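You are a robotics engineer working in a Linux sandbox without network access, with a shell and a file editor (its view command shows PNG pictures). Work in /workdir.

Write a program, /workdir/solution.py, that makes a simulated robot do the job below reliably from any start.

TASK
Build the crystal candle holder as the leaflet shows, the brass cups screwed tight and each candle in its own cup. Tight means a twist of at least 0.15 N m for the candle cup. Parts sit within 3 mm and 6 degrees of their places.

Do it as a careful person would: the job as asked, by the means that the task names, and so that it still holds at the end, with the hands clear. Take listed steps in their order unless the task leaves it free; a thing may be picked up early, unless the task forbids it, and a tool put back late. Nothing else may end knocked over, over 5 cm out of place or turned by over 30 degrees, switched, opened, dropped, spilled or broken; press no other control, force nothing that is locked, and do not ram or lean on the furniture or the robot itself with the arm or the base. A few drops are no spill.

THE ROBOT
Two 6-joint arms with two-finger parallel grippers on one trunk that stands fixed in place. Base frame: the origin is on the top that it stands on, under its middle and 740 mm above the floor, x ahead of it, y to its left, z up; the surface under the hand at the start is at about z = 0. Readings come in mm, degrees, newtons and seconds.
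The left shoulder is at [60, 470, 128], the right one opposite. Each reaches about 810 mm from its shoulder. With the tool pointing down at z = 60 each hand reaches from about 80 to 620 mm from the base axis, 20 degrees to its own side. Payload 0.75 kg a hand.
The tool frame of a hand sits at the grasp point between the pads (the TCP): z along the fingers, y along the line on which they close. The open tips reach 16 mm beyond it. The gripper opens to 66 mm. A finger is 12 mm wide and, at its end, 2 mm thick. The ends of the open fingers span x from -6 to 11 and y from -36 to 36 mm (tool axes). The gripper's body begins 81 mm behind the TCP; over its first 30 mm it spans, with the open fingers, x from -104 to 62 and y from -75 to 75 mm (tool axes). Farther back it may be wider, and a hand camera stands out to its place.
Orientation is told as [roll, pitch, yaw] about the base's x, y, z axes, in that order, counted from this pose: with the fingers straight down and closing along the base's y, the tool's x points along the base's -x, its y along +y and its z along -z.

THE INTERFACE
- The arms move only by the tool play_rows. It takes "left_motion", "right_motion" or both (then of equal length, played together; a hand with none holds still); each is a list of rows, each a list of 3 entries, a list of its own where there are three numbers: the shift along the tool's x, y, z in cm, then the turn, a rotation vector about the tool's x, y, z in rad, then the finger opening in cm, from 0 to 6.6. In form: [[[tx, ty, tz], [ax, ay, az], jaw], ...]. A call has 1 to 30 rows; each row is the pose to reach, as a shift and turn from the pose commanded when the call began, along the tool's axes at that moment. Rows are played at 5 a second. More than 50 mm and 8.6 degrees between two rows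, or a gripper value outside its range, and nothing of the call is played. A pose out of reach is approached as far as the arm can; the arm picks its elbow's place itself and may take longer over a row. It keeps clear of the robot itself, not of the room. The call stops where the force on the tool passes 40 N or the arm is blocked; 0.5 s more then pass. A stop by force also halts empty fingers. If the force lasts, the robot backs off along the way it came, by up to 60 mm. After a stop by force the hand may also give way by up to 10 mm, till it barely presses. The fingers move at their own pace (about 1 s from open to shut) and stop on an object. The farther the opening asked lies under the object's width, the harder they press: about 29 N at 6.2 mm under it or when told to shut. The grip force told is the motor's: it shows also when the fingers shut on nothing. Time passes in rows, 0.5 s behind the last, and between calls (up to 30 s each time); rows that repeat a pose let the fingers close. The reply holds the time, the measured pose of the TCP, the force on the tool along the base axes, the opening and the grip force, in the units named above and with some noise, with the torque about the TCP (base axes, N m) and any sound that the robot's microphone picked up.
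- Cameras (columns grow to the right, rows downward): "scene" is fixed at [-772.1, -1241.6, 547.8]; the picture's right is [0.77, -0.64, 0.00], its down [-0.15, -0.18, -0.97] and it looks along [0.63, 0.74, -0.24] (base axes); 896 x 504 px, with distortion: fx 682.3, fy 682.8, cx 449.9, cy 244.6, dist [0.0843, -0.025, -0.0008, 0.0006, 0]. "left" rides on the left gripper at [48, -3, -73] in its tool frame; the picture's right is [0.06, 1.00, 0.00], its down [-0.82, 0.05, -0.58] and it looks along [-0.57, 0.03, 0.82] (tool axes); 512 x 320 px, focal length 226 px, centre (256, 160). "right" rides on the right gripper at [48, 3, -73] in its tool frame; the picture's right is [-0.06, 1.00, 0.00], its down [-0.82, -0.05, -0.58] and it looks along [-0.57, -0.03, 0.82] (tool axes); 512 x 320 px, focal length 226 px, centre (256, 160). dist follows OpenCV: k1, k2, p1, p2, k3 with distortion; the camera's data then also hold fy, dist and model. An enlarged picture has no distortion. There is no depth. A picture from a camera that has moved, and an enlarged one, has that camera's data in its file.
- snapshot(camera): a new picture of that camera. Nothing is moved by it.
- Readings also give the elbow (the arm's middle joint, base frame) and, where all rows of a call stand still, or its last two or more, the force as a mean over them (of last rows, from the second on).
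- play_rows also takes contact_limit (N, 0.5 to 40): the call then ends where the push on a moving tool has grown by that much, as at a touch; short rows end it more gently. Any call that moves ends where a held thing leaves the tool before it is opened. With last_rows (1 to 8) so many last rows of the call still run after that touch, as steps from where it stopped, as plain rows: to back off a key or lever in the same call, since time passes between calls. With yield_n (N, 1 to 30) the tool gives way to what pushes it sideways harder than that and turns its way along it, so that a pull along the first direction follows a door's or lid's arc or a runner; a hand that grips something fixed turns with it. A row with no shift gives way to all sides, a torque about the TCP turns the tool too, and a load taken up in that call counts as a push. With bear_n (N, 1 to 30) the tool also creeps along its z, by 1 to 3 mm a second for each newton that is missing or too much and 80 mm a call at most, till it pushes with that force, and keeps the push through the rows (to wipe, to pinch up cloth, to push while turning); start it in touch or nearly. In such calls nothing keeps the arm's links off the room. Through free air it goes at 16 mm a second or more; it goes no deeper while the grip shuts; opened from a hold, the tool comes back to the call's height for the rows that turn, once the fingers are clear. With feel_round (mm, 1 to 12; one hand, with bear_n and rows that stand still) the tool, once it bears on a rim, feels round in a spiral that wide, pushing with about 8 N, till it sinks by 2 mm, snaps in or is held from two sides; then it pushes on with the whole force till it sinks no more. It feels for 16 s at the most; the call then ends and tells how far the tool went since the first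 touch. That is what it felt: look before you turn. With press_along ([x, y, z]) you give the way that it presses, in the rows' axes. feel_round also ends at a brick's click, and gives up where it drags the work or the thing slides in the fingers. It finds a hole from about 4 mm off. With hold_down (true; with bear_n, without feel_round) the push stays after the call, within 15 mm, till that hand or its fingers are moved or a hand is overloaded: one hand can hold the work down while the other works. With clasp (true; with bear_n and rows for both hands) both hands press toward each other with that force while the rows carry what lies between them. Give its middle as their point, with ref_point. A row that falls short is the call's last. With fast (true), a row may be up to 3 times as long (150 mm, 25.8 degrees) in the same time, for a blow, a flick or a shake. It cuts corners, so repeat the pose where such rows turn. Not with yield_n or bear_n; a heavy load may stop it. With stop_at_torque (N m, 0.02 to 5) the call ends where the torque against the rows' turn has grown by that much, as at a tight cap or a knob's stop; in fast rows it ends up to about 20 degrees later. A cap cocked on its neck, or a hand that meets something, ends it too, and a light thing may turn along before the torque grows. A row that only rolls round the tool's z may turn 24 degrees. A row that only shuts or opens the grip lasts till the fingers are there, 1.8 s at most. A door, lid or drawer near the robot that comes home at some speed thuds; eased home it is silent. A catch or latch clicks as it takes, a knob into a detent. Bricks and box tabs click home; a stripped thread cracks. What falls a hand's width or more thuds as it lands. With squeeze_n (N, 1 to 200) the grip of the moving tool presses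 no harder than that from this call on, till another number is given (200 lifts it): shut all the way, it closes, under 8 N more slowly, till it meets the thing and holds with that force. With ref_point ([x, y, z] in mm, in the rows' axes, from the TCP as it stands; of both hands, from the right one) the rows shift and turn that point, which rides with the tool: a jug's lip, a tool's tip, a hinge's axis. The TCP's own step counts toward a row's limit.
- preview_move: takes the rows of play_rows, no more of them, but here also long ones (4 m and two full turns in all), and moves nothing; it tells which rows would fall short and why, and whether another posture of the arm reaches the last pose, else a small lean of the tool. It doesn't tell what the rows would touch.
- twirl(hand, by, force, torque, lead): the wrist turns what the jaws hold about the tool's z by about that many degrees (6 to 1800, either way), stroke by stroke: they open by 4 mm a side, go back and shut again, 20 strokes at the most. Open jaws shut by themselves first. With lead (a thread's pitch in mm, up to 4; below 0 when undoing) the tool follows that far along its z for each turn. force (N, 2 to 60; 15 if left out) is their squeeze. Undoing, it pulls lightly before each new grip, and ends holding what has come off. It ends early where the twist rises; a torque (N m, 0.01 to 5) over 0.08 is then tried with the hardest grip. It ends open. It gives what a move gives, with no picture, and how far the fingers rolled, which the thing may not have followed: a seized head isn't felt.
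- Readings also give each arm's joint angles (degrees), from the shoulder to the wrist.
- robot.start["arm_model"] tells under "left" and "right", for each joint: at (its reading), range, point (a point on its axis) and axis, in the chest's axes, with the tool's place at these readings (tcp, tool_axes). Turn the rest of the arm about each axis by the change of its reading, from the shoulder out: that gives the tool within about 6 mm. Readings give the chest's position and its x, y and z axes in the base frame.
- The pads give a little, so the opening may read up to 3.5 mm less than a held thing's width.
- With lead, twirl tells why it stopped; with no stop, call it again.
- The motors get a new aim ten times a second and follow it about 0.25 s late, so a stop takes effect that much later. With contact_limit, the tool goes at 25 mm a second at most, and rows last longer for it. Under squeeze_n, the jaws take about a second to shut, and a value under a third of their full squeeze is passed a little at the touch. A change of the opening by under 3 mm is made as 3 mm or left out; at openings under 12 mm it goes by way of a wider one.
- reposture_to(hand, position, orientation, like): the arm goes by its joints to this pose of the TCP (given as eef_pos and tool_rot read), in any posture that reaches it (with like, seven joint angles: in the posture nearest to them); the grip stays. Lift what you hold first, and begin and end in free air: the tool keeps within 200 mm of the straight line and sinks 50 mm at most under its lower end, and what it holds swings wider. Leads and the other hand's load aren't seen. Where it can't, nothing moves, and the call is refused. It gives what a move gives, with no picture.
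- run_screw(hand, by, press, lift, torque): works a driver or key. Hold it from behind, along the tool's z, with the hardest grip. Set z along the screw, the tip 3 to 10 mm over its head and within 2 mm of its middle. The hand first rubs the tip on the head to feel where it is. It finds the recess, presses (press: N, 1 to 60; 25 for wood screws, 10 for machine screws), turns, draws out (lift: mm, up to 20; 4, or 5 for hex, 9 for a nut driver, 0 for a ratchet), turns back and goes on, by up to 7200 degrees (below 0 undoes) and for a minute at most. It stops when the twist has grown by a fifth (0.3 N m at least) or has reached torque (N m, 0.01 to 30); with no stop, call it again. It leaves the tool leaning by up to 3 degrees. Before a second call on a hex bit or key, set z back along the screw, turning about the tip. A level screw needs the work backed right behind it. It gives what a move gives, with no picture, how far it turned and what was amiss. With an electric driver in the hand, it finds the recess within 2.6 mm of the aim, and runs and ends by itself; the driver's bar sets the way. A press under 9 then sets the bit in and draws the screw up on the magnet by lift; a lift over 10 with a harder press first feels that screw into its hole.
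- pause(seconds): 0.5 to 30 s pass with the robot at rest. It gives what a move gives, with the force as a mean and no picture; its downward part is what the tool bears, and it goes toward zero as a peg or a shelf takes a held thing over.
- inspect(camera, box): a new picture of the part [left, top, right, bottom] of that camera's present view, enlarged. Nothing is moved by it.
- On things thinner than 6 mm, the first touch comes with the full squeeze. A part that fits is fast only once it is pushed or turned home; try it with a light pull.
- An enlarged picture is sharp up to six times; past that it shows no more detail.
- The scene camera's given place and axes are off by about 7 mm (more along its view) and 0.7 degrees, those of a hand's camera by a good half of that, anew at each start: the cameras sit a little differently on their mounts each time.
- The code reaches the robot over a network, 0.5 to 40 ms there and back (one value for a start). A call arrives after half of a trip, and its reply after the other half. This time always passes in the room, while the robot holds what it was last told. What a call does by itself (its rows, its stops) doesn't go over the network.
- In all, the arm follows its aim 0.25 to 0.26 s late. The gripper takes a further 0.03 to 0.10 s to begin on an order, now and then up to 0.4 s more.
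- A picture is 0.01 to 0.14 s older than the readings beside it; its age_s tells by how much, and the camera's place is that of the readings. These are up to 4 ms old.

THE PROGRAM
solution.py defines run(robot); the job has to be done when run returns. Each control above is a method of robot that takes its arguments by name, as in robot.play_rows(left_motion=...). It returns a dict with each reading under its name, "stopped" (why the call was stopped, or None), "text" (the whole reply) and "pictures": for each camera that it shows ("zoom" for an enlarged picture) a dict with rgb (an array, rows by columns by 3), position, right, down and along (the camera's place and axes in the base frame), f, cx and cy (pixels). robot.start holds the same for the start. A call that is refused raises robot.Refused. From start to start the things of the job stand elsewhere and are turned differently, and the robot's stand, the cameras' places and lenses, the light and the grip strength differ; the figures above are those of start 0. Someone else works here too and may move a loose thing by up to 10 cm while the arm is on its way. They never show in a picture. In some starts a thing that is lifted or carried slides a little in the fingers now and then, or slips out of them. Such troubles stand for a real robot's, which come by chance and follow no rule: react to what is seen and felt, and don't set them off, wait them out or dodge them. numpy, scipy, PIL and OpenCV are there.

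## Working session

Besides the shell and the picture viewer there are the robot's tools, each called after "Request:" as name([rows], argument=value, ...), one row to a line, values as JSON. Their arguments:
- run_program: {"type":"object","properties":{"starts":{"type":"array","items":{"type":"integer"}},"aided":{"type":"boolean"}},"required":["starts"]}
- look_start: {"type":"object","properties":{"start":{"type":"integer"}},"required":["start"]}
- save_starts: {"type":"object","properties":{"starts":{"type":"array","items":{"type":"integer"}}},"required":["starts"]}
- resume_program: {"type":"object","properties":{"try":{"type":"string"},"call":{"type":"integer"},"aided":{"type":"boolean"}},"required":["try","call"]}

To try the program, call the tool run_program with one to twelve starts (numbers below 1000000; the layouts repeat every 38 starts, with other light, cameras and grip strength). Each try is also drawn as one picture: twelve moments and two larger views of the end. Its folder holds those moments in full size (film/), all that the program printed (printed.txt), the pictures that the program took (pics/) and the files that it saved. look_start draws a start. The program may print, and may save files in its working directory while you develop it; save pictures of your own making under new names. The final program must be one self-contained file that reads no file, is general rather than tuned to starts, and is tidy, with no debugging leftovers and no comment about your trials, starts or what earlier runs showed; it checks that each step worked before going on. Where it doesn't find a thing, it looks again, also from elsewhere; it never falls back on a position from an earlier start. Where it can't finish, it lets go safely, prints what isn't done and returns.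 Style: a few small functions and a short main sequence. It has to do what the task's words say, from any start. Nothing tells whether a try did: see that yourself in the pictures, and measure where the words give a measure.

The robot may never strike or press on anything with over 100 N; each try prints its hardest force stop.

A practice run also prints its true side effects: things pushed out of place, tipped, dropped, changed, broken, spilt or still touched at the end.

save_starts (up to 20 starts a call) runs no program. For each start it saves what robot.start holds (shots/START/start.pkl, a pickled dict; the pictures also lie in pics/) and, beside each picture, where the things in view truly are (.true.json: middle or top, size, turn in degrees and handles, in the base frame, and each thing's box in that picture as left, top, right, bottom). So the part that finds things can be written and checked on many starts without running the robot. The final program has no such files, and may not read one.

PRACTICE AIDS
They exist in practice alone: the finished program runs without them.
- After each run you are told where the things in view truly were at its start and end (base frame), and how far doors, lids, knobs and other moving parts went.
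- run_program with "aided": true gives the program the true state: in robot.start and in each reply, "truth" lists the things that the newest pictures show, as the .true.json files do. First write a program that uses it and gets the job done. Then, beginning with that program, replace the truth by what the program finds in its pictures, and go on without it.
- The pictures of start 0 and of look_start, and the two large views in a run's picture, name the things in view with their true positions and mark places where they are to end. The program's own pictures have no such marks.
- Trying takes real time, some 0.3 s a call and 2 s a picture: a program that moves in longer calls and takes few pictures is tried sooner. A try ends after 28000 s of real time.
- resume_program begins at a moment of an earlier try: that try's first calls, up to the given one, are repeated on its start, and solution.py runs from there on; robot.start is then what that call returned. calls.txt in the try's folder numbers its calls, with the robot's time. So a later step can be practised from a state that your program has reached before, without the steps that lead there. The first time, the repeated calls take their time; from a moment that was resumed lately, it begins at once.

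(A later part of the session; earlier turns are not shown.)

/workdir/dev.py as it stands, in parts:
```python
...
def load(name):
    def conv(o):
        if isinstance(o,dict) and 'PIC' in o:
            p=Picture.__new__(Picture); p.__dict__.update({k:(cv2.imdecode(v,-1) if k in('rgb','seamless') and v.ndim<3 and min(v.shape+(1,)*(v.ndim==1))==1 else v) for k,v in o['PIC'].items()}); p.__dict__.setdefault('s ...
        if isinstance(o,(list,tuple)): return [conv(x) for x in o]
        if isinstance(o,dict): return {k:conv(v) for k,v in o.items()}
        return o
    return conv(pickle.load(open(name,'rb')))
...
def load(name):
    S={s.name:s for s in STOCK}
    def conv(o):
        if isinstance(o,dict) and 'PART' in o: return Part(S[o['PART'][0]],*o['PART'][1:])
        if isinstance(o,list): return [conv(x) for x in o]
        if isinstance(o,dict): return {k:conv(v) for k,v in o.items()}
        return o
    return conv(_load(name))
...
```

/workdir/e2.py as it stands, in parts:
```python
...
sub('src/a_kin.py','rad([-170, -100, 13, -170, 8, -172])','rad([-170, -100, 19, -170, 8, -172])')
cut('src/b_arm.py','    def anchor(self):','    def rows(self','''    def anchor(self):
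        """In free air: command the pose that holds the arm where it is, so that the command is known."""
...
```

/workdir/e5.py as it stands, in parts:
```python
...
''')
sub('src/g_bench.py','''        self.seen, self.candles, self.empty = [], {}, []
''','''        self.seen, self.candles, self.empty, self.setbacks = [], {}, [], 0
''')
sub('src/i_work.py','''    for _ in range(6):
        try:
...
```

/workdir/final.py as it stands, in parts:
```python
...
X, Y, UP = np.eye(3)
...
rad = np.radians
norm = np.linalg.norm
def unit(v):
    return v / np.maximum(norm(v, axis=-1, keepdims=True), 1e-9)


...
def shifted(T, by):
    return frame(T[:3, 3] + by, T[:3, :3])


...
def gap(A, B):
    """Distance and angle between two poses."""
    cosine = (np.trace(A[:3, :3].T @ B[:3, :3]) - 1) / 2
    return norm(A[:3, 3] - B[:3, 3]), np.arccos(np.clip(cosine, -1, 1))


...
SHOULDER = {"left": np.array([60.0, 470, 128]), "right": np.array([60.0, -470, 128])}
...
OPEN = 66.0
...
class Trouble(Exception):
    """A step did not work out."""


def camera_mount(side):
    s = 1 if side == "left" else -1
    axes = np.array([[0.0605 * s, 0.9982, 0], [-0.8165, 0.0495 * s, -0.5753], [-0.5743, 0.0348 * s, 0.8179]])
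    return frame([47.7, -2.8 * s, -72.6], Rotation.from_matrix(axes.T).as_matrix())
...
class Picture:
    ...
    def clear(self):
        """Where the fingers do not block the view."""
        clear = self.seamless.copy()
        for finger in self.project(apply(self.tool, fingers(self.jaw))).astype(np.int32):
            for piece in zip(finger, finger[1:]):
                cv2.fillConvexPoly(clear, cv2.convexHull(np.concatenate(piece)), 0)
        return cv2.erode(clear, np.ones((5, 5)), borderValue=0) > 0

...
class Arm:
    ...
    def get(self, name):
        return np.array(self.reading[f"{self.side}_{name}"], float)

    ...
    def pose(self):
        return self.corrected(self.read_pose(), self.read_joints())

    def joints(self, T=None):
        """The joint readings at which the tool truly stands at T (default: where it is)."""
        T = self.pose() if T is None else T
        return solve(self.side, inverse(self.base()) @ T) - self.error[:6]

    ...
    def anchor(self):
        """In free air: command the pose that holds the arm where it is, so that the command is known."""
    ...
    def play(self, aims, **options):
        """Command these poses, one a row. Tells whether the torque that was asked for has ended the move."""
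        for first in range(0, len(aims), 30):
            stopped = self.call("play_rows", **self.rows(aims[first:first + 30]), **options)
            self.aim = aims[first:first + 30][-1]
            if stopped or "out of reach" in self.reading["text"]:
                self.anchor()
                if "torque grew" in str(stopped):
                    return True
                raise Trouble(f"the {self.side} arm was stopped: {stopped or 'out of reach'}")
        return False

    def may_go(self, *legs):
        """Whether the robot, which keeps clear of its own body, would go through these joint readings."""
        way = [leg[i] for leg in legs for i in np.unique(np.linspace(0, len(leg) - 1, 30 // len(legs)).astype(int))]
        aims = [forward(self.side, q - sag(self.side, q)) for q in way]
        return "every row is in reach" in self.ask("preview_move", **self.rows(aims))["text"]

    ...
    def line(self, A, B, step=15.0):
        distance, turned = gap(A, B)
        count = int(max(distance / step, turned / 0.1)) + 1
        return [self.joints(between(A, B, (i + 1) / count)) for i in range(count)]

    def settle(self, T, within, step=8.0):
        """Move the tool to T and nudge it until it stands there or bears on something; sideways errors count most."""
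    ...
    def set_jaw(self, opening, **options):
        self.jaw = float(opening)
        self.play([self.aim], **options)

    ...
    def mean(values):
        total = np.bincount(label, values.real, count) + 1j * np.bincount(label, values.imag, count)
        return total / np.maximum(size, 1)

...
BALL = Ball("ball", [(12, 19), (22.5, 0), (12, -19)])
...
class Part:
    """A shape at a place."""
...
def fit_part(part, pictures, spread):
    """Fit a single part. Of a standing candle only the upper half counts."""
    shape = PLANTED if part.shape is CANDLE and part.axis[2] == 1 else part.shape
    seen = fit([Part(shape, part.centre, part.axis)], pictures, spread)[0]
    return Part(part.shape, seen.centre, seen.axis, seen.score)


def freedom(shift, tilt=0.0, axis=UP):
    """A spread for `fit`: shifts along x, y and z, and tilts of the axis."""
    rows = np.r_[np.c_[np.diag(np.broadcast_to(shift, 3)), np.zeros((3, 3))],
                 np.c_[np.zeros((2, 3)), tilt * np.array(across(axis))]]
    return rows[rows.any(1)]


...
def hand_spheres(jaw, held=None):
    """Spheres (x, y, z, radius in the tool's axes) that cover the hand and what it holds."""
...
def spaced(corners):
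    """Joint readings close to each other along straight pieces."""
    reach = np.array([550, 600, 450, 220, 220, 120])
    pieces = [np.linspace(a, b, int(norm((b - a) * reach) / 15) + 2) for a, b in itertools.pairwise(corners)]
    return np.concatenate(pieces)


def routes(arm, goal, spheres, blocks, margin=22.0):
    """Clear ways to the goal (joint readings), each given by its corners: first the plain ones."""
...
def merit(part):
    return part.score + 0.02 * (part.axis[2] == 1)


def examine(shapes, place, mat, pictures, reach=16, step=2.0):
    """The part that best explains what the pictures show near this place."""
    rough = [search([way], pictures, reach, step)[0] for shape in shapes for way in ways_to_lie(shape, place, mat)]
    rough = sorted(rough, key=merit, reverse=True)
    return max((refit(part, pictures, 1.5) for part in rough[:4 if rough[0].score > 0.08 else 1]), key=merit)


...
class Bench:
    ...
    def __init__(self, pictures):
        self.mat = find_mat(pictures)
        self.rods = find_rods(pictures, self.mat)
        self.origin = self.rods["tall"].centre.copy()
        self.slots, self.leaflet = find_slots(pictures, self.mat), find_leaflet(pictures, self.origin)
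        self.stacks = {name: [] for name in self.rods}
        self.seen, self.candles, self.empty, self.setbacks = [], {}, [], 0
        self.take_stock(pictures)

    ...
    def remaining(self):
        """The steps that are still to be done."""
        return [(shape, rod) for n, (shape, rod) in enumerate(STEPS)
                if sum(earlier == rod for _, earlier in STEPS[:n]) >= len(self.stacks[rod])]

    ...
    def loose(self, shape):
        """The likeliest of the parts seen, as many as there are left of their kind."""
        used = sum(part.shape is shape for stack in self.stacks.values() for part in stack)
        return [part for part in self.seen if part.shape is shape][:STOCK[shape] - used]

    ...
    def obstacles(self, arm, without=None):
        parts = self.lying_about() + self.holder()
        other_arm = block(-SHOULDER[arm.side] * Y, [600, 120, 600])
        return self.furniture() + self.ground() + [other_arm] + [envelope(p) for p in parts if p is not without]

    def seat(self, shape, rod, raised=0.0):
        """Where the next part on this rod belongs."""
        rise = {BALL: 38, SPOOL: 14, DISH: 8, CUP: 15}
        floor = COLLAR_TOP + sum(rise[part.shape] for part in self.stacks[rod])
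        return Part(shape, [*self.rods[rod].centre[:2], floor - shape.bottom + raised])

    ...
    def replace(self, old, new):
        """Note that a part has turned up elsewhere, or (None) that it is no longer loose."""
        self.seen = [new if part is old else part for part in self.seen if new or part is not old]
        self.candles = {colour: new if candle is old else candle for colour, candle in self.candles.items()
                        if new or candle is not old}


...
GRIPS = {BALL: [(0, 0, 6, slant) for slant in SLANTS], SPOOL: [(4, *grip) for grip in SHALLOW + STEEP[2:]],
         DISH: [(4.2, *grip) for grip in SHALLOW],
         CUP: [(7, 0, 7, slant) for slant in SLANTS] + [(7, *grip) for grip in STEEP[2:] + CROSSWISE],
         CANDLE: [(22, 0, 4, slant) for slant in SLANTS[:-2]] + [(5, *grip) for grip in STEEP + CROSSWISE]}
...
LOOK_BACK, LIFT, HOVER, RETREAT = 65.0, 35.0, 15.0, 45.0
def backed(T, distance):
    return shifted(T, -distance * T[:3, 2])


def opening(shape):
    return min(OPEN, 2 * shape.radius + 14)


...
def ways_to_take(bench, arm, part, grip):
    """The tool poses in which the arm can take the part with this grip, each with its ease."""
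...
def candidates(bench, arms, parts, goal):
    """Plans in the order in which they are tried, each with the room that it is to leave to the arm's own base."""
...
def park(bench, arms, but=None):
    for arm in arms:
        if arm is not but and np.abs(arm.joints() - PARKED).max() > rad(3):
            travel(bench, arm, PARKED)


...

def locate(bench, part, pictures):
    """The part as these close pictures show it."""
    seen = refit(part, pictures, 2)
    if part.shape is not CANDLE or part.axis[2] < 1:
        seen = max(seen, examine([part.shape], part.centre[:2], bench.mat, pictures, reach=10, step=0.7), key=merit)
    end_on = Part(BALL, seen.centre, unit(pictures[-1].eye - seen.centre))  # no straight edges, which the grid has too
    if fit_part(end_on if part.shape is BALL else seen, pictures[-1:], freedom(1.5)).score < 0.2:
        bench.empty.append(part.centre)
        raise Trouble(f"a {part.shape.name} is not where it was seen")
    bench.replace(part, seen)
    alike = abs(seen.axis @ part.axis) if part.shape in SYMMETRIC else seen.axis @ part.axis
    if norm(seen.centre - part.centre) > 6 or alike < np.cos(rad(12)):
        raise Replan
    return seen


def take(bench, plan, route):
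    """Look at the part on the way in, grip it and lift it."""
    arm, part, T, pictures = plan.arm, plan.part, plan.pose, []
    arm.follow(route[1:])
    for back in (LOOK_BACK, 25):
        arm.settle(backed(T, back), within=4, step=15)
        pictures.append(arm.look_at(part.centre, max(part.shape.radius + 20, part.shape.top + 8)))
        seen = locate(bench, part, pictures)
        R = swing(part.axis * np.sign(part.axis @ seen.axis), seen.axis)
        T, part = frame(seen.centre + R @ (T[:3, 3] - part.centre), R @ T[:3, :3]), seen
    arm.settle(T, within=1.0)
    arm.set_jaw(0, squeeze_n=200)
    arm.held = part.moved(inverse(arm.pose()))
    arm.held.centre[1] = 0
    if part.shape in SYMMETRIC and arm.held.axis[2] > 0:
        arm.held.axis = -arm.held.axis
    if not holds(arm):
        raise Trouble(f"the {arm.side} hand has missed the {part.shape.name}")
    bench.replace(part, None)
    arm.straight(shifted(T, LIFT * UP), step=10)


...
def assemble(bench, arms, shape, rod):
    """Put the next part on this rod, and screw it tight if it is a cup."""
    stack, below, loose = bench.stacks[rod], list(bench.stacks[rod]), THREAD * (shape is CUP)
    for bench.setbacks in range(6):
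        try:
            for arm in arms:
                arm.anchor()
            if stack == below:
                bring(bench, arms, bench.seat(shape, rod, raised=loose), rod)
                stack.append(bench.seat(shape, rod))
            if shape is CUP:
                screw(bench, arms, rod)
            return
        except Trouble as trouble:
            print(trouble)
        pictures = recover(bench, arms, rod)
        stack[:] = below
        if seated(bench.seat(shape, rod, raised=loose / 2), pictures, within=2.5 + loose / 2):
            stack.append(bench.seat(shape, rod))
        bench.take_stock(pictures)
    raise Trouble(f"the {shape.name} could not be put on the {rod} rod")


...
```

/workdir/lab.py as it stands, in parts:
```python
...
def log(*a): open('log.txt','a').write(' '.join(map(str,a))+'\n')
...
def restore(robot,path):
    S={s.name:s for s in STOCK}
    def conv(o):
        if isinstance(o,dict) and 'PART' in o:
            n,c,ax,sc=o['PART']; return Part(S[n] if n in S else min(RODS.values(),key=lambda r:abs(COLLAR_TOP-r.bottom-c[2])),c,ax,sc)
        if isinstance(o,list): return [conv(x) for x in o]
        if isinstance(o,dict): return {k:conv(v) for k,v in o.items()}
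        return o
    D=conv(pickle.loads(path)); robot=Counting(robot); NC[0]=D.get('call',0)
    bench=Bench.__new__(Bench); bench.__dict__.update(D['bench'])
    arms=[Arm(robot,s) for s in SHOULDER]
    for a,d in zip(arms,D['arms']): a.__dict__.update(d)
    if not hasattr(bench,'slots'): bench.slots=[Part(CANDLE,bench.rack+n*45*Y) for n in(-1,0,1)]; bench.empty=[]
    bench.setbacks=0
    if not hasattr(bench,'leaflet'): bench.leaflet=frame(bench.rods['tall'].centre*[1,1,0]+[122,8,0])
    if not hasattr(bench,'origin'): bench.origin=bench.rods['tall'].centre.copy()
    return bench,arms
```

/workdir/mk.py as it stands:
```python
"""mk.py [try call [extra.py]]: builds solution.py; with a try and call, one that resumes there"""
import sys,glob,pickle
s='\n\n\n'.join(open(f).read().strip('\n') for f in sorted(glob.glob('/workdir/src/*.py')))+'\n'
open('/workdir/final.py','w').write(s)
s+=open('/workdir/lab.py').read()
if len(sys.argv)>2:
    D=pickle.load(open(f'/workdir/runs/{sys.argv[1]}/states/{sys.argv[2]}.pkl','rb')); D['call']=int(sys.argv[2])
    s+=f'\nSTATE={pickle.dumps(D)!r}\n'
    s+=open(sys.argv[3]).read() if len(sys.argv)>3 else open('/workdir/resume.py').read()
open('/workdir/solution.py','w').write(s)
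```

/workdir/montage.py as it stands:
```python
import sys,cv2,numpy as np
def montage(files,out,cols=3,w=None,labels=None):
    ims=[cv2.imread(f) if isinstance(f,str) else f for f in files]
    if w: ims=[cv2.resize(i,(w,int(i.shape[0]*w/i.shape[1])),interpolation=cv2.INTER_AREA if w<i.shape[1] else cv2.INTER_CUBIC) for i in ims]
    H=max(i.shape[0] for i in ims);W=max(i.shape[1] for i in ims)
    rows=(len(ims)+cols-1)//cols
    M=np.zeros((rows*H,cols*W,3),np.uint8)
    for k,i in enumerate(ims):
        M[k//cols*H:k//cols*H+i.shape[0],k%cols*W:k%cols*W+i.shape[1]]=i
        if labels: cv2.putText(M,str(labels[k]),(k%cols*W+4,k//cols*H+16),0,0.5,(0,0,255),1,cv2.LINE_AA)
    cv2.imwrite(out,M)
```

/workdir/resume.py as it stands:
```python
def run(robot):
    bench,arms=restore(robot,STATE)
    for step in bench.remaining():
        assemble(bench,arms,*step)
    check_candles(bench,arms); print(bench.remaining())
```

```bash
cd /workdir; nproc; cat > t21.py <<'E'
from dev import *
from multiprocessing import Pool
def chains(run):
    fs=sorted(glob.glob(f'{run}/looks/*_locate.pkl')); out=[]
    for f in fs:
        D=pickle.load(open(f,'rb')); n,c,ax,sc=D['part']['PART']
        if n!='ball': continue
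        for ch in out:
            if norm(ch[0][1][:2]-c[:2])<8: ch.append((f,c,ax)); break
        else: out.append([(f,c,ax)])
    return [ch for ch in out if len(ch)>3 and any(a[2]<1 for _,_,a in ch)]
def job(ch):
    L=[ch[0][0]+f' n={len(ch)}']; pics=[]; hyp=[]
    for f,c,ax in ch[:9]:
        D=load(f); p=D['pics'][-1]; pics.append(p)
        hyp.append(examine([BALL],D['part'].centre[:2],D['mat'],[p],reach=10,step=0.7))
    L.append('    views '+' '.join(str(unit(p.eye-hyp[0].centre).round(1)) for p in pics))
    for h in hyp:
        s=np.array([fit_part(h,[p],freedom(1.5)).score for p in pics])
        L.append(f'    {h.centre.round(1)} {h.axis.round(2)} own {h.score:.2f} | {s} mean {s.mean():.3f}')
    return '\n'.join(L)
if __name__=='__main__':
    C=[ch for r in sorted(glob.glob('runs/03[6-9]_*')+glob.glob('runs/04[0-8]_*')) for ch in chains(r)]
    print(len(C))
    with Pool(4) as P:
        for r in P.imap(job,C): print(r,flush=True)
E
time timeout 500 python t21.py
```

```text
2
7
runs/036_start205/looks/0332_locate.pkl n=12
    views [-0.5  0.   0.8] [-0.6 -0.   0.8] [-0.2 -0.   1. ] [ 0.1 -0.   1. ] [-0.5 -0.   0.8] [-0. -0.  1.] [-0.5  0.   0.8] [-0. -0.  1.] [-0.6  0.   0.8]
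    [197.1 251.2  28.4] [0. 0. 1.] own 0.51 | [0.51 0.46 0.48 0.45 0.52 0.51 0.51 0.5  0.51] mean 0.494
    [197.  251.1  28.3] [0. 0. 1.] own 0.46 | [0.51 0.46 0.48 0.43 0.52 0.51 0.51 0.5  0.51] mean 0.492
    [197.1 250.8  28. ] [0. 0. 1.] own 0.48 | [0.51 0.46 0.48 0.43 0.52 0.51 0.51 0.41 0.51] mean 0.481
    [197.1 250.8  28.2] [0. 0. 1.] own 0.45 | [0.51 0.46 0.48 0.43 0.52 0.51 0.51 0.5  0.51] mean 0.492
    [197.  251.2  28.5] [0. 0. 1.] own 0.52 | [0.51 0.46 0.48 0.45 0.52 0.51 0.51 0.5  0.51] mean 0.494
    [197.3 250.8  28.2] [0. 0. 1.] own 0.51 | [0.51 0.46 0.48 0.43 0.52 0.51 0.51 0.5  0.51] mean 0.492
    [197.  251.3  28.4] [0. 0. 1.] own 0.51 | [0.51 0.46 0.48 0.43 0.52 0.51 0.51 0.5  0.51] mean 0.492
    [197.2 251.   28.3] [0. 0. 1.] own 0.50 | [0.51 0.46 0.48 0.43 0.52 0.51 0.51 0.5  0.51] mean 0.492
    [197.  251.1  28.4] [0. 0. 1.] own 0.51 | [0.51 0.46 0.48 0.43 0.52 0.51 0.51 0.5  0.51] mean 0.492
runs/037_start213/looks/0525_locate.pkl n=5
    views [-0.1 -0.1  1. ] [-0.1 -0.5  0.8] [0.1 0.1 1. ] [0.  0.1 1. ] [-0.  0.  1.]
    [354.5 372.   18.6] [0. 0. 1.] own 0.29 | [0.3  0.43 0.29 0.3  0.35] mean 0.332
    [354.3 372.8  21.7] [-0.46 -0.67  0.58] own 0.44 | [0.25 0.44 0.25 0.28 0.3 ] mean 0.303
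    [353.1 370.9  18.7] [0. 0. 1.] own 0.27 | [0.3  0.42 0.29 0.29 0.35] mean 0.331
    [353.6 371.   18.6] [0. 0. 1.] own 0.30 | [0.3  0.42 0.29 0.29 0.35] mean 0.332
    [354.2 371.6  19.4] [0. 0. 1.] own 0.34 | [0.29 0.42 0.29 0.29 0.35] mean 0.330
runs/037_start217/looks/0429_locate.pkl n=8
    views [ 0.2 -0.3  0.9] [-0.1 -0.   1. ] [-0.2 -0.   1. ] [ 0.2 -0.3  0.9] [-0.1 -0.   1. ] [ 0.2 -0.3  0.9] [-0.1 -0.   1. ] [-0.2 -0.   1. ]
    [188.9 398.   19.6] [0. 0. 1.] own 0.36 | [0.37 0.35 0.35 0.37 0.34 0.38 0.36 0.34] mean 0.356
    [189.8 397.3  22.1] [-0.04 -0.85  0.52] own 0.36 | [0.4  0.37 0.38 0.39 0.37 0.38 0.37 0.38] mean 0.381
    [189.5 397.4  22.6] [-0.05  1.    0.02] own 0.37 | [0.32 0.3  0.37 0.32 0.31 0.34 0.3  0.36] mean 0.328
    [189.  397.8  19.6] [0. 0. 1.] own 0.36 | [0.37 0.35 0.35 0.37 0.34 0.38 0.36 0.34] mean 0.356
    [190.1 397.3  21.8] [-0.04  0.75  0.66] own 0.37 | [0.34 0.38 0.35 0.33 0.38 0.34 0.37 0.35] mean 0.353
    [188.9 398.3  19.2] [0. 0. 1.] own 0.38 | [0.37 0.35 0.35 0.37 0.34 0.38 0.36 0.34] mean 0.356
    [190.  397.3  20. ] [0. 0. 1.] own 0.32 | [0.37 0.35 0.35 0.37 0.34 0.38 0.36 0.34] mean 0.356
    [189.5 397.2  22.6] [-0.07  1.    0.02] own 0.37 | [0.32 0.32 0.36 0.31 0.31 0.34 0.32 0.37] mean 0.330
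runs/037_start217/looks/0982_locate.pkl n=8
    views [ 0.  -0.1  1. ] [-0.6  0.3  0.7] [0.4 0.1 0.9] [-0.2 -0.2  1. ] [-0.1 -0.   1. ] [-0.2 -0.   1. ] [0.1 0.1 1. ] [0.1 0.1 1. ]
    [130.3  90.7  19. ] [0. 0. 1.] own 0.30 | [0.3  0.29 0.26 0.32 0.3  0.38 0.27 0.26] mean 0.297
    [129.6  90.3  21.5] [-0.49 -0.63  0.61] own 0.32 | [0.27 0.37 0.26 0.3  0.3  0.37 0.26 0.25] mean 0.296
    [130.3  90.7  21.8] [0.6  0.6  0.53] own 0.30 | [0.23 0.21 0.31 0.24 0.27 0.31 0.29 0.27] mean 0.267
    [130.9  90.7  18.9] [0. 0. 1.] own 0.32 | [0.3  0.29 0.26 0.32 0.3  0.38 0.27 0.26] mean 0.297
    [130.1  90.9  18.7] [0. 0. 1.] own 0.30 | [0.3  0.29 0.26 0.32 0.3  0.38 0.27 0.26] mean 0.297
    [129.6  90.1  21.6] [-0.32 -0.63  0.71] own 0.41 | [0.27 0.37 0.28 0.32 0.32 0.43 0.14 0.23] mean 0.297
    [134.   92.3  22.1] [0.69 0.72 0.07] own 0.34 | [0.16 0.25 0.26 0.26 0.25 0.17 0.34 0.33] mean 0.251
    [133.7  92.   21.9] [0.62 0.78 0.03] own 0.28 | [0.17 0.27 0.25 0.16 0.24 0.17 0.28 0.29] mean 0.228
runs/044_start250/looks/0189_locate.pkl n=5
    views [0.  0.8 0.6] [0.  0.4 0.9] [-0.  -0.1  1. ] [ 0.  -0.4  0.9] [-0.  -0.5  0.9]
    [372.1 407.9  21.3] [ 0.03  1.   -0.06] own 0.42 | [0.45 0.41 0.33 0.32 0.32] mean 0.367
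    [372.  407.9  22. ] [0.06 0.69 0.72] own 0.45 | [0.45 0.46 0.38 0.32 0.31] mean 0.383
    [372.3 407.6  18.8] [0. 0. 1.] own 0.43 | [0.42 0.44 0.43 0.34 0.34] mean 0.393
    [371.  408.5  18.6] [0. 0. 1.] own 0.33 | [0.42 0.44 0.43 0.34 0.34] mean 0.393
    [371.6 408.8  19.2] [0. 0. 1.] own 0.34 | [0.42 0.44 0.43 0.34 0.34] mean 0.393
runs/045_start269/looks/0163_locate.pkl n=4
    views [-0.4  0.1  0.9] [-0.1 -0.   1. ] [-0.7  0.4  0.6] [-0.8  0.4  0.4]
    [-62.2 209.2  18.6] [0. 0. 1.] own 0.37 | [0.37 0.3  0.27 0.28] mean 0.307
    [-62.6 209.1  18.5] [0. 0. 1.] own 0.27 | [0.37 0.3  0.27 0.28] mean 0.307
    [-63.3 210.1  18.1] [0. 0. 1.] own 0.25 | [0.37 0.3  0.26 0.28] mean 0.303
    [-62.  209.   18.6] [0. 0. 1.] own 0.28 | [0.37 0.3  0.27 0.28] mean 0.307
runs/048_start326/looks/0196_locate.pkl n=7
    views [-0.2  0.8  0.6] [-0.1  0.3  1. ] [-0.2  0.2  1. ] [0.1 0.2 1. ] [0.2 0.8 0.6] [-0.2  0.8  0.6] [-0.3  0.8  0.5]
    [371.  407.5  22. ] [-0.36  0.93 -0.  ] own 0.42 | [0.43 0.39 0.38 0.34 0.4  0.47 0.43] mean 0.405
    [370.6 407.5  22.1] [-0.43  0.82  0.37] own 0.40 | [0.41 0.4  0.41 0.41 0.41 0.44 0.38] mean 0.406
    [370.6 407.7  22.1] [-0.8   0.37  0.47] own 0.42 | [0.36 0.37 0.42 0.37 0.4  0.37 0.34] mean 0.377
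    [370.7 407.1  19.6] [0. 0. 1.] own 0.44 | [0.4  0.42 0.45 0.48 0.47 0.43 0.37] mean 0.431
    [370.9 407.   21.8] [0.15 0.83 0.54] own 0.50 | [0.4  0.39 0.39 0.42 0.51 0.4  0.36] mean 0.409
    [371.4 403.9  19.5] [0. 0. 1.] own 0.42 | [0.4  0.42 0.45 0.48 0.47 0.43 0.37] mean 0.431
    [370.8 407.9  21.9] [ 0.2  -0.84  0.51] own 0.39 | [0.37 0.34 0.37 0.34 0.38 0.4  0.4 ] mean 0.370
real	0m7.982s
user	0m12.001s
sys	0m0.767s
```

```bash
cd /workdir; cp -r src src_bak049; cp final.py final_049.py; cat > ex_map.py <<'E'
def run(robot):
    bench,arms=restore(robot,STATE)
    for a in arms: a.anchor()
    arm=arms[0]; old=bench.loose(BALL)[0]
    part=Part(BALL,[189.8,397.3,22.1],unit(np.array([-0.04,-0.85,0.52])),.4); bench.replace(old,part)
    goal=bench.seat(BALL,'tall')
    C=list(candidates(bench,arms,[part],goal))
    key=lambda T:tuple(T[:3].round(1).ravel())
    print('candidates',len(C),'unique',len({key(p.pose) for p,m in C}),'with margin',sum(m>0 for p,m in C))
    first={}
    for i,(p,m) in enumerate(C): first.setdefault(key(p.pose),i)
    arm.jaw=opening(BALL)
    for grip in GRIPS[BALL]:
        for e,P in ways_to_take(bench,arm,part,grip):
            look=backed(P,LOOK_BACK); best=None
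            R=list(itertools.islice(routes(arm,arm.joints(look),hand_spheres(OPEN),bench.obstacles(arm)),1))
            if not R: print(grip[3],'no route'); continue
            for margin in (0,5,10,16):
                T=shifted(P,margin*(unit((SHOULDER[arm.side]-part.centre)*[1,1,0])-UP))
                if not arm.may_go(spaced(R[0]),arm.line(look,T)+arm.line(T,shifted(T,(LIFT+10+margin)*UP))): break
                best=margin
            print('slant',grip[3],f'ease {e:.2f}','z',P[:3,2].round(2),'x',P[:3,0].round(1),'q',np.degrees(arm.joints(P)).round(),'margin',best,'rank',first.get(key(P)))
E
python mk.py 037_start217 385 ex_map.py
```

```text
(no output)
```

Request:
resume_program(try="037_start217", call=385, aided=false)

```text
start 217: the program ran to its end; ended at 430 s after 33 calls; force stops 0; side effects: none; picture: runs/050_start217/film.png
truly, at the start (base frame, mm): crystal ball middle [196.0, 397.0, 22.0], turned -65.0 degrees; spool spacer middle [318.0, 217.0, 16.0], turned -158.0 degrees; crystal ball middle [399.0, 331.0, 28.0], turned 31.0 degrees; drip dish middle [343.0, -264.0, 16.0], turned 55.0 degrees; green candle middle [220.0, -57.0, 59.0], turned -90.0 degrees; crystal ball middle [393.0, 236.0, 28.0], turned -163.0 degrees; spool spacer middle [262.0, 150.0, 16.0], turned -66.0 degrees; crystal ball middle [329.0, 417.0, 19.0], turned -1.0 degrees; spool spacer middle [131.0, -182.0, 7.0], turned -71.0 degrees; crystal ball middle [52.0, 141.0, 19.0], turned 79.0 degrees; drip dish middle [315.0, -180.0, 16.0], turned -90.0 degrees; cream candle middle [220.0, -102.0, 59.0], turned -90.0 degrees; crystal ball middle [566.0, 301.0, 19.0], turned 77.0 degrees; drip dish middle [230.0, -197.0, 16.0], turned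 78.0 degrees; pink candle middle [220.0, -12.0, 59.0], turned -90.0 degrees; candle cup middle [508.0, -231.0, 17.0], turned -137.0 degrees
truly, at the end (base frame, mm): crystal ball middle [196.0, 397.0, 22.0], turned -65.0 degrees; spool spacer middle [351.0, 125.0, 88.0], turned -159.0 degrees; crystal ball middle [351.0, 24.0, 114.0], turned -90.0 degrees; drip dish middle [343.0, -264.0, 16.0], turned 55.0 degrees; green candle middle [220.0, -57.0, 59.0], turned -90.0 degrees; crystal ball middle [350.0, -75.0, 62.0], turned -179.0 degrees; spool spacer middle [351.0, 25.0, 88.0], turned -96.0 degrees; crystal ball middle [351.0, 125.0, 114.0], turned -31.0 degrees; spool spacer middle [350.0, 25.0, 140.0], turned -26.0 degrees; crystal ball middle [351.0, 125.0, 62.0], turned -101.0 degrees; drip dish middle [315.0, -180.0, 16.0], turned -90.0 degrees; cream candle middle [220.0, -102.0, 59.0], turned -90.0 degrees; crystal ball middle [351.0, 25.0, 62.0], turned 122.0 degrees; drip dish middle [230.0, -197.0, 16.0], turned 78.0 degrees; pink candle middle [220.0, -12.0, 59.0], turned -90.0 degrees; candle cup middle [508.0, -231.0, 17.0], turned -137.0 degrees
candidates 84 unique 21 with margin 42
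slant -8 ease 0.56 z [ 0.01  0.77 -0.63] x [-0.2 -0.6 -0.8] q [ -61.   11.  139.   23.   76. -155.] margin 0 rank 18
slant -8 ease 0.44 z [ 0.02  0.77 -0.63] x [-0.1 -0.6 -0.8] q [ -62.   10.  140.   24.   75. -160.] margin 0 rank 19
slant 15 ease 0.70 z [ 0.03  0.69 -0.72] x [0.  0.7 0.7] q [-60.   4. 142.  23.  71.  17.] margin 0 rank 4
slant 15 ease 0.66 z [ 0.08  0.69 -0.72] x [-0.1  0.7  0.7] q [-62.   4. 143.  24.  70.   6.] margin 0 rank 7
slant 15 ease 0.67 z [-0.01  0.69 -0.72] x [0.2 0.7 0.7] q [-59.   5. 141.  22.  72.  29.] margin 0 rank 5
slant -15 ease 0.67 z [-0.01  0.69 -0.72] x [-0.2 -0.7 -0.7] q [ -59.    5.  141.   22.   72. -151.] margin 0 rank 10
slant -15 ease 0.54 z [ 0.01  0.69 -0.72] x [-0.1 -0.7 -0.7] q [ -59.    5.  142.   22.   71. -157.] margin 0 rank 15
slant 25 ease 0.73 z [-0.01  0.55 -0.83] x [0.1 0.8 0.6] q [-55.  -3. 145.  20.  66.  29.] margin None rank 2
slant 25 ease 0.59 z [ 0.1   0.55 -0.83] x [-0.1  0.8  0.5] q [-60.  -5. 148.  24.  64.   9.] margin None rank 13
slant 25 ease 0.83 z [-0.05  0.56 -0.83] x [0.2 0.8 0.5] q [-54.  -2. 144.  19.  66.  35.] margin None rank 0
slant -30 ease 0.69 z [-0.06  0.49 -0.87] x [-0.2 -0.9 -0.5] q [ -51.   -5.  146.   17.   64. -141.] margin None rank 11
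slant -30 ease 0.71 z [-0.02  0.48 -0.88] x [-0.1 -0.9 -0.5] q [ -52.   -7.  147.   18.   63. -148.] margin None rank 8
slant -30 ease 0.09 z [ 0.11  0.48 -0.87] x [ 0.1 -0.9 -0.5] q [ -58.   -9.  150.   23.   61. -168.] margin None rank 40
slant 35 ease 0.68 z [-0.03  0.4  -0.91] x [0.1 0.9 0.4] q [-49. -10. 148.  16.  60.  37.] margin None rank 9
slant 35 ease 0.52 z [ 0.12  0.4  -0.91] x [-0.1  0.9  0.4] q [-56. -14. 152.  22.  57.  15.] margin None rank 17
slant 35 ease 0.79 z [-0.08  0.41 -0.91] x [0.2 0.9 0.4] q [-47.  -8. 147.  14.  61.  43.] margin None rank 1
slant 45 ease 0.62 z [-0.05  0.24 -0.97] x [0.1 1.  0.2] q [-41. -17. 151.  10.  55.  48.] margin None rank 12
slant 45 ease 0.75 z [-0.17  0.26 -0.95] x [0.2 0.9 0.2] q [-37. -12. 148.   7.  59.  60.] margin None rank 3
slant 55 ease 0.56 z [-0.07  0.07 -1.  ] x [0.1 1.  0.1] q [-31. -22. 154.   2.  51.  63.] margin None rank 16
slant 55 ease 0.61 z [-0.34  0.12 -0.93] x [0.3 1.  0. ] q [-26.  -8. 145.  -3.  62.  82.] margin 0 rank 14
slant 55 ease 0.73 z [-0.21  0.09 -0.97] x [0.2 1.  0. ] q [-28. -15. 150.  -1.  56.  73.] margin None rank 6
```

```bash
cd /workdir; python - <<'E'
def sub(f,a,b):
    s=open(f).read(); assert s.count(a)==1,(f,a); open(f,'w').write(s.replace(a,b))
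sub('src/b_arm.py','''    """A step did not work out."""
''','''    """A step did not work out."""


class Short(Trouble):
    """The arm has gone only as far as it can reach."""
''')
sub('src/b_arm.py','''                raise Trouble(f"the {self.side} arm was stopped: {stopped or 'out of reach'}")
''','''                raise (Trouble if stopped else Short)(f"the {self.side} arm was stopped: {stopped or 'out of reach'}")
''')
sub('src/g_bench.py','''        self.seen, self.candles, self.empty, self.setbacks = [], {}, [], 0
''','''        self.seen, self.candles, self.empty, self.looks, self.setbacks = [], {}, [], [], 0
''')
sub('src/i_work.py','''def locate(bench, part, pictures):
''','''def confirm(bench, ball, pictures):
    """A single view often mistakes how a glass ball lies, so all close looks at it have a say."""
    def support(way):
        return sum(merit(fit_part(way, [picture], freedom(1.5))) for _, picture in bench.looks)

    bench.looks = [look for look in bench.looks[-11:] if norm(look[0].centre - ball.centre) < 8]
    bench.looks.append((ball, pictures[-1]))
    best = max((way for way, _ in bench.looks), key=support)
    return ball if abs(best.axis @ ball.axis) > np.cos(rad(12)) else fit_part(best, pictures, freedom([2, 2, 0.3]))


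def locate(bench, part, pictures):
''')
sub('src/i_work.py','''        raise Trouble(f"a {part.shape.name} is not where it was seen")
''','''        raise Trouble(f"a {part.shape.name} is not where it was seen")
    if part.shape is BALL:
        seen = confirm(bench, seen, pictures)
''')
sub('src/i_work.py','''    arm.settle(T, within=1.0)
    arm.set_jaw(0, squeeze_n=200)
''','''    try:
        arm.settle(T, within=1.0)
    except Short:
        if gap(arm.pose(), T)[0] > min(5, part.shape.top / 4):
            raise
    bench.looks.clear()
    arm.set_jaw(0, squeeze_n=200)
''')
sub('src/i_work.py','for bench.setbacks in range(6):','for bench.setbacks in range(8):')
sub('lab.py','    bench.setbacks=0\n','    bench.setbacks=0; bench.looks=[]\n')
E
cat > ex_one.py <<'E'
def run(robot):
    bench,arms=restore(robot,STATE)
    assemble(bench,arms,*bench.remaining()[0])
    park(bench,arms)
E
python mk.py 037_start217 385 ex_one.py; awk 'length>120' final.py
```

```text
(no output)
```

Request:
resume_program(try="037_start217", call=385, aided=false)

```text
start 217: the program ran to its end; ended at 485 s after 85 calls; force stops 0; side effects: none; picture: runs/051_start217/film.png
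truly, at the start (base frame, mm): crystal ball middle [196.0, 397.0, 22.0], turned -65.0 degrees; spool spacer middle [318.0, 217.0, 16.0], turned -158.0 degrees; crystal ball middle [399.0, 331.0, 28.0], turned 31.0 degrees; drip dish middle [343.0, -264.0, 16.0], turned 55.0 degrees; green candle middle [220.0, -57.0, 59.0], turned -90.0 degrees; crystal ball middle [393.0, 236.0, 28.0], turned -163.0 degrees; spool spacer middle [262.0, 150.0, 16.0], turned -66.0 degrees; crystal ball middle [329.0, 417.0, 19.0], turned -1.0 degrees; spool spacer middle [131.0, -182.0, 7.0], turned -71.0 degrees; crystal ball middle [52.0, 141.0, 19.0], turned 79.0 degrees; drip dish middle [315.0, -180.0, 16.0], turned -90.0 degrees; cream candle middle [220.0, -102.0, 59.0], turned -90.0 degrees; crystal ball middle [566.0, 301.0, 19.0], turned 77.0 degrees; drip dish middle [230.0, -197.0, 16.0], turned 78.0 degrees; pink candle middle [220.0, -12.0, 59.0], turned -90.0 degrees; candle cup middle [508.0, -231.0, 17.0], turned -137.0 degrees
truly, at the end (base frame, mm): crystal ball middle [350.0, 26.0, 166.0], turned 7.0 degrees; spool spacer middle [351.0, 125.0, 88.0], turned -159.0 degrees; crystal ball middle [351.0, 24.0, 114.0], turned -90.0 degrees; drip dish middle [343.0, -264.0, 16.0], turned 55.0 degrees; green candle middle [220.0, -57.0, 59.0], turned -90.0 degrees; crystal ball middle [350.0, -75.0, 62.0], turned -179.0 degrees; spool spacer middle [351.0, 25.0, 88.0], turned -96.0 degrees; crystal ball middle [351.0, 125.0, 114.0], turned -31.0 degrees; spool spacer middle [350.0, 25.0, 140.0], turned -26.0 degrees; crystal ball middle [351.0, 125.0, 62.0], turned -101.0 degrees; drip dish middle [315.0, -180.0, 16.0], turned -90.0 degrees; cream candle middle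 [220.0, -102.0, 59.0], turned -90.0 degrees; crystal ball middle [351.0, 25.0, 62.0], turned 122.0 degrees; drip dish middle [230.0, -197.0, 16.0], turned 78.0 degrees; pink candle middle [220.0, -12.0, 59.0], turned -90.0 degrees; candle cup middle [508.0, -231.0, 17.0], turned -137.0 degrees
```

```bash
cd /workdir; d=$(ls -d runs/05*_start217 | tail -1); grep -v "^          err" $d/log.txt | awk '/^    preview/{c++; next} {if(c){print "   ("c" refused)"; c=0} print}' | grep -v "stock [dcgp]" | awk '!/^    #/ || /out of reach|squeeze/' | cut -c1-330 | head -70
```

```text
STEP ball tall call 385 real 0
   (40 refused)
  plan 0.84 left ball [189.4 397.3  22.3] ax [-0.   -0.87  0.5 ] s 0.25 slant 25 -> [344.1  25.1 165.5]
  locate ball [189.4 397.3  21.8] ax [-0.08 -0.91  0.41] s 0.39 moved [ 0.02  0.01 -0.47]
  locate ball [189.3 397.5  21.5] ax [-0.07 -0.92  0.39] s 0.39 moved [-0.1   0.16 -0.31]
    #440 t447 l play_rows  r4 p[189.3 390.4  29.1] q[-59.   4. 142.  22.  72.  28.] F[-0.1 -1.2  1.5] M[ 0.06  0.07 -0.03] w59.0 ["left hand out of reach, approached as far as the arm can: row 4 (row 4: the arm would meet the robot's body; short by 4.0 mm and 0.0 degrees)"]
    #443 t450 l play_rows {'squeeze_n': 200} r1 p[189.3 391.   29. ] q[-59.   4. 142.  22.  72.  28.] F[ 0.4  0.9 -0.5] M[ 0.02 -0.03 -0.02] w43.4 
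  in hand ball [-1.3  0.1  9.1] ax [-0.44  0.   -0.9 ] s 0.34 moved [-1.03  0.09 -0.81] [-0.03  1.34  0.02] world ball [345.9  25.  237.3] ax [ 0.03 -0.01  1.  ] s 0.34
  seat ball [344.1  25.1 165.2] ax [0.03 0.04 1.  ] s 0.41 off [ 0.02  0.01 -0.33]
```

```bash
cd /workdir; cat > ex_up.py <<'E'
def run(robot):
    bench,arms=restore(robot,STATE)
    b=bench.loose(BALL)[0]; b.axis=UP; b.centre[2]=19
    assemble(bench,arms,*bench.remaining()[0])
    park(bench,arms)
E
cat > sh.sh <<'E'
d=$(ls -d runs/*_start$1 | tail -1); grep -v "^          err" $d/log.txt | awk '/^    preview/{c++; next} {if(c){print "   ("c" refused)"; c=0} print}' | grep -v "stock [sdcgp]\|!! take" | awk '!/^    #/ || /out of reach|squeeze/' | cut -c1-190 | head -${2:-60}
E
python mk.py 037_start217 385 ex_up.py
```

```text
(no output)
```

Request:
resume_program(try="037_start217", call=385, aided=false)

```text
start 217: the program ran to its end; ended at 527 s after 143 calls; force stops 0; side effects: none; picture: runs/052_start217/film.png
truly, at the start (base frame, mm): crystal ball middle [196.0, 397.0, 22.0], turned -65.0 degrees; spool spacer middle [318.0, 217.0, 16.0], turned -158.0 degrees; crystal ball middle [399.0, 331.0, 28.0], turned 31.0 degrees; drip dish middle [343.0, -264.0, 16.0], turned 55.0 degrees; green candle middle [220.0, -57.0, 59.0], turned -90.0 degrees; crystal ball middle [393.0, 236.0, 28.0], turned -163.0 degrees; spool spacer middle [262.0, 150.0, 16.0], turned -66.0 degrees; crystal ball middle [329.0, 417.0, 19.0], turned -1.0 degrees; spool spacer middle [131.0, -182.0, 7.0], turned -71.0 degrees; crystal ball middle [52.0, 141.0, 19.0], turned 79.0 degrees; drip dish middle [315.0, -180.0, 16.0], turned -90.0 degrees; cream candle middle [220.0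, -102.0, 59.0], turned -90.0 degrees; crystal ball middle [566.0, 301.0, 19.0], turned 77.0 degrees; drip dish middle [230.0, -197.0, 16.0], turned 78.0 degrees; pink candle middle [220.0, -12.0, 59.0], turned -90.0 degrees; candle cup middle [508.0, -231.0, 17.0], turned -137.0 degrees
truly, at the end (base frame, mm): crystal ball middle [350.0, 25.0, 166.0], turned 23.0 degrees; spool spacer middle [351.0, 125.0, 88.0], turned -159.0 degrees; crystal ball middle [351.0, 24.0, 114.0], turned -90.0 degrees; drip dish middle [343.0, -264.0, 16.0], turned 55.0 degrees; green candle middle [220.0, -57.0, 59.0], turned -90.0 degrees; crystal ball middle [350.0, -75.0, 62.0], turned -179.0 degrees; spool spacer middle [351.0, 25.0, 88.0], turned -96.0 degrees; crystal ball middle [351.0, 125.0, 114.0], turned -31.0 degrees; spool spacer middle [350.0, 25.0, 140.0], turned -26.0 degrees; crystal ball middle [351.0, 125.0, 62.0], turned -101.0 degrees; drip dish middle [315.0, -180.0, 16.0], turned -90.0 degrees; cream candle middle [220.0, -102.0, 59.0], turned -90.0 degrees; crystal ball middle [351.0, 25.0, 62.0], turned 122.0 degrees; drip dish middle [230.0, -197.0, 16.0], turned 78.0 degrees; pink candle middle [220.0, -12.0, 59.0], turned -90.0 degrees; candle cup middle [508.0, -231.0, 17.0], turned -137.0 degrees
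```

```bash
cd /workdir; sh sh.sh 217; python mk.py 048_start326 187 ex_one.py
```

```text
STEP ball tall call 385 real 0
  plan 0.95 left ball [189.4 397.3  19. ] ax [0. 0. 1.] s 0.25 slant 15 -> [344.1  25.1 165.5]
  locate ball [190.3 397.1  20.3] ax [0. 0. 1.] s 0.42 moved [ 0.93 -0.22  1.28]
  !! locate: 
   (38 refused)
  plan 0.83 left ball [190.3 397.   21.9] ax [-0.01 -0.86  0.51] s 0.39 slant 25 -> [344.1  25.1 165.5]
  !! locate: 
  plan 0.95 left ball [189.2 397.6  21.1] ax [0. 0. 1.] s 0.37 slant 15 -> [344.1  25.1 165.5]
  locate ball [190.  397.2  21.1] ax [0. 0. 1.] s 0.45 moved [ 0.8  -0.39 -0.01]
  !! locate: 
   (47 refused)
  plan 0.61 left ball [190.  397.2  21.8] ax [-0.05 -0.86  0.51] s 0.40 slant 15 -> [344.1  25.1 165.5]
  locate ball [189.3 396.1  22.5] ax [-0.05 -0.91  0.41] s 0.71 moved [-0.63 -1.12  0.7 ]
  locate ball [189.3 396.2  22.4] ax [-0.05 -0.91  0.42] s 0.55 moved [-0.07  0.19 -0.1 ]
    #504 t488 l play_rows {'squeeze_n': 200} r1 p[189.  392.2  26.7] q[ -61.   11.  139.   23.   76. -154.] F[-0.3 -3.   2.9] M[-0.02  0.05  0.  ] w43.7 
  in hand ball [ 1.6 -0.1  6.4] ax [ 0.32  0.01 -0.95] s 0.46 moved [ 0.91 -0.07  0.58] [ 0.41 -4.38  0.09] world ball [345.9  27.1 236.6] ax [ 0.08 -0.01  1.  ] s 0.46
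FEEL
  seat ball [344.4  24.9 166. ] ax [-0.04 -0.01  1.  ] s 0.55 off [ 0.34 -0.23  0.51]
```

Request:
resume_program(try="048_start326", call=187, aided=false)

```text
start 326: the program ran to its end; ended at 406 s after 264 calls; force stops 0; side effects: none; picture: runs/053_start326/film.png
truly, at the start (base frame, mm): crystal ball middle [109.0, 260.0, 19.0], turned 20.0 degrees; spool spacer middle [281.0, 106.0, 16.0], turned 56.0 degrees; crystal ball middle [129.0, 77.0, 19.0], turned 41.0 degrees; drip dish middle [302.0, -231.0, 16.0], turned -94.0 degrees; green candle middle [270.0, -7.0, 59.0], turned -90.0 degrees; crystal ball middle [153.0, 243.0, 19.0], turned 134.0 degrees; spool spacer middle [287.0, 313.0, 16.0], turned -107.0 degrees; crystal ball middle [303.0, 225.0, 28.0], turned 158.0 degrees; spool spacer middle [212.0, 343.0, 7.0], turned -59.0 degrees; crystal ball middle [368.0, 408.0, 21.0], turned -131.0 degrees; drip dish middle [572.0, -208.0, 7.0], turned -88.0 degrees; cream candle middle [270.0, -52.0, 59.0], turned -90.0 degrees; crystal ball middle [463.0, 278.0, 28.0], turned 0.0 degrees; drip dish middle [450.0, -130.0, 16.0], turned -90.0 degrees; pink candle middle [270.0, 38.0, 59.0], turned -90.0 degrees; candle cup middle [335.0, -149.0, 26.0], turned -86.0 degrees
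truly, at the end (base frame, mm): crystal ball middle [109.0, 260.0, 19.0], turned 20.0 degrees; spool spacer middle [281.0, 106.0, 16.0], turned 56.0 degrees; crystal ball middle [129.0, 77.0, 19.0], turned 41.0 degrees; drip dish middle [302.0, -231.0, 16.0], turned -94.0 degrees; green candle middle [270.0, -7.0, 59.0], turned -90.0 degrees; crystal ball middle [400.0, 175.0, 62.0], turned -131.0 degrees; spool spacer middle [287.0, 313.0, 16.0], turned -107.0 degrees; crystal ball middle [400.0, 75.0, 62.0], turned 88.0 degrees; spool spacer middle [212.0, 343.0, 7.0], turned -59.0 degrees; crystal ball middle [167.0, -21.0, 19.0], turned 94.0 degrees; drip dish middle [572.0, -208.0, 7.0], turned -88.0 degrees; cream candle middle [270.0, -52.0, 59.0], turned -90.0 degrees; crystal ball middle [463.0, 278.0, 28.0], turned 0.0 degrees; drip dish middle [450.0, -130.0, 16.0], turned -90.0 degrees; pink candle middle [270.0, 38.0, 59.0], turned -90.0 degrees; candle cup middle [335.0, -149.0, 26.0], turned -86.0 degrees
the ball sits badly in the hand
```

```bash
cd /workdir; sh sh.sh 326; cp final.py solution.py
```

```text
STEP ball medium call 187 real 74
  plan 0.88 left ball [371.9 406.   19.1] ax [0. 0. 1.] s 0.26 slant 35 -> [403.3 173.3  61.5]
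  !! locate: 
  plan 0.91 left ball [371.1 407.4  22.1] ax [-0.61  0.72  0.34] s 0.42 slant 45 -> [403.3 173.3  61.5]
  !! locate: 
  plan 0.95 left ball [370.8 407.6  22.1] ax [-0.35  0.67  0.66] s 0.46 slant 35 -> [403.3 173.3  61.5]
  locate ball [370.7 407.3  21.7] ax [-0.3   0.59  0.75] s 0.45 moved [-0.17 -0.27 -0.37]
  locate ball [370.7 407.3  21.7] ax [-0.21  0.55  0.81] s 0.43 moved [ 0.07  0.01 -0.01]
    #209 t206 l play_rows {'squeeze_n': 200} r1 p[371.6 408.   27.5] q[ -10.    8.  121.   -3.   57. -127.] F[-2.4  1.4  0.1] M[ 0.   -0.04 -0.03] w42.6 
  in hand ball [-0.3  0.2  6.4] ax [-0.3   0.02 -0.95] s 0.37 moved [-0.44  0.24  0.5 ] [  1.01 -17.23  -0.61] world ball [404.4 172.4 184.7] ax [-0.29  0.1   0.95] s 0.37
  !! put: the ball sits badly in the hand
RECOVER
  in hand ball [-0.3  0.2  6.4] ax [-0.3   0.01 -0.95] s 0.39 moved [ 0.02 -0.01 -0.02] [-0.09 -0.29  0.03] world ball [404.5 172.7 184.2] ax [-0.29  0.1   0.95] s 0.39
  in hand ball [-0.2  0.3  6.2] ax [-0.32  0.02 -0.95] s 0.38 moved [ 0.02  0.06 -0.24] [ 0.35  1.39 -0.09] world ball [168.  -22.1  37.5] ax [0.03 0.01 1.  ] s 0.38
  holder [array([403.24, 173.25, 149.76]), array([403.36,  73.25, 201.76]), array([403.49, -26.75,  97.76])]
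  seat ball [403.2 171.6  62.1] ax [ 0.   -0.02  1.  ] s 0.08 off [-0.07 -1.66  0.59]
  stock ball [466.  276.4  28.3] ax [0. 0. 1.] s 0.31
  stock ball [170.  -22.1  19.1] ax [0. 0. 1.] s 0.20
  stock ball [132.3  75.5  18.7] ax [0. 0. 1.] s 0.19
  stock ball [113.  258.7  19.4] ax [0. 0. 1.] s 0.18
  stock ball [156.9 240.8  19.5] ax [0. 0. 1.] s 0.18
  plan 0.85 left ball [156.9 240.8  19.5] ax [0. 0. 1.] s 0.18 slant 45 -> [403.2 173.2  61.5]
  locate ball [156.2 241.5  18.8] ax [0. 0. 1.] s 0.33 moved [-0.7   0.68 -0.65]
  locate ball [155.5 241.1  18.4] ax [0. 0. 1.] s 0.36 moved [-0.68 -0.38 -0.39]
    #431 t378 l play_rows {'squeeze_n': 200} r1 p[158.8 241.7  23.1] q[-41.  15. 128. -33.  75. 150.] F[1.  1.  5.2] M[ 0.07 -0.04 -0.01] w42.6 
  in hand ball [1.7 0.5 4.1] ax [-0.7  -0.01 -0.72] s 0.38 moved [ 0.81  0.46 -1.59] [-0.31 -0.7   0.31] world ball [404.4 175.2 185.2] ax [-0.02  0.01  1.  ] s 0.38
  seat ball [404.3 172.2  61.2] ax [ 0.05 -0.01  1.  ] s 0.26 off [ 1.04 -1.08 -0.29]
```

```bash
cd /workdir; cmp solution.py final.py && echo tidy; diff final_049.py solution.py; python -m pyflakes solution.py 2>&1 | head -5
```

```text
tidy
142a143,146
> class Short(Trouble):
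>     """The arm has gone only as far as it can reach."""
> 
> 
301c305
<                 raise Trouble(f"the {self.side} arm was stopped: {stopped or 'out of reach'}")
---
>                 raise (Trouble if stopped else Short)(f"the {self.side} arm was stopped: {stopped or 'out of reach'}")
1036c1040
<         self.seen, self.candles, self.empty, self.setbacks = [], {}, [], 0
---
>         self.seen, self.candles, self.empty, self.looks, self.setbacks = [], {}, [], [], 0
1349a1354,1364
> def confirm(bench, ball, pictures):
>     """A single view often mistakes how a glass ball lies, so all close looks at it have a say."""
>     def support(way):
>         return sum(merit(fit_part(way, [picture], freedom(1.5))) for _, picture in bench.looks)
> 
>     bench.looks = [look for look in bench.looks[-11:] if norm(look[0].centre - ball.centre) < 8]
>     bench.looks.append((ball, pictures[-1]))
>     best = max((way for way, _ in bench.looks), key=support)
>     return ball if abs(best.axis @ ball.axis) > np.cos(rad(12)) else fit_part(best, pictures, freedom([2, 2, 0.3]))
> 
> 
1358a1374,1375
>     if part.shape is BALL:
>         seen = confirm(bench, seen, pictures)
1376c1393,1398
<     arm.settle(T, within=1.0)
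---
>     try:
>         arm.settle(T, within=1.0)
>     except Short:
>         if gap(arm.pose(), T)[0] > min(5, part.shape.top / 4):
>             raise
>     bench.looks.clear()
1670c1692
<     for bench.setbacks in range(6):
---
>     for bench.setbacks in range(8):
python3.13: No module named pyflakes
```

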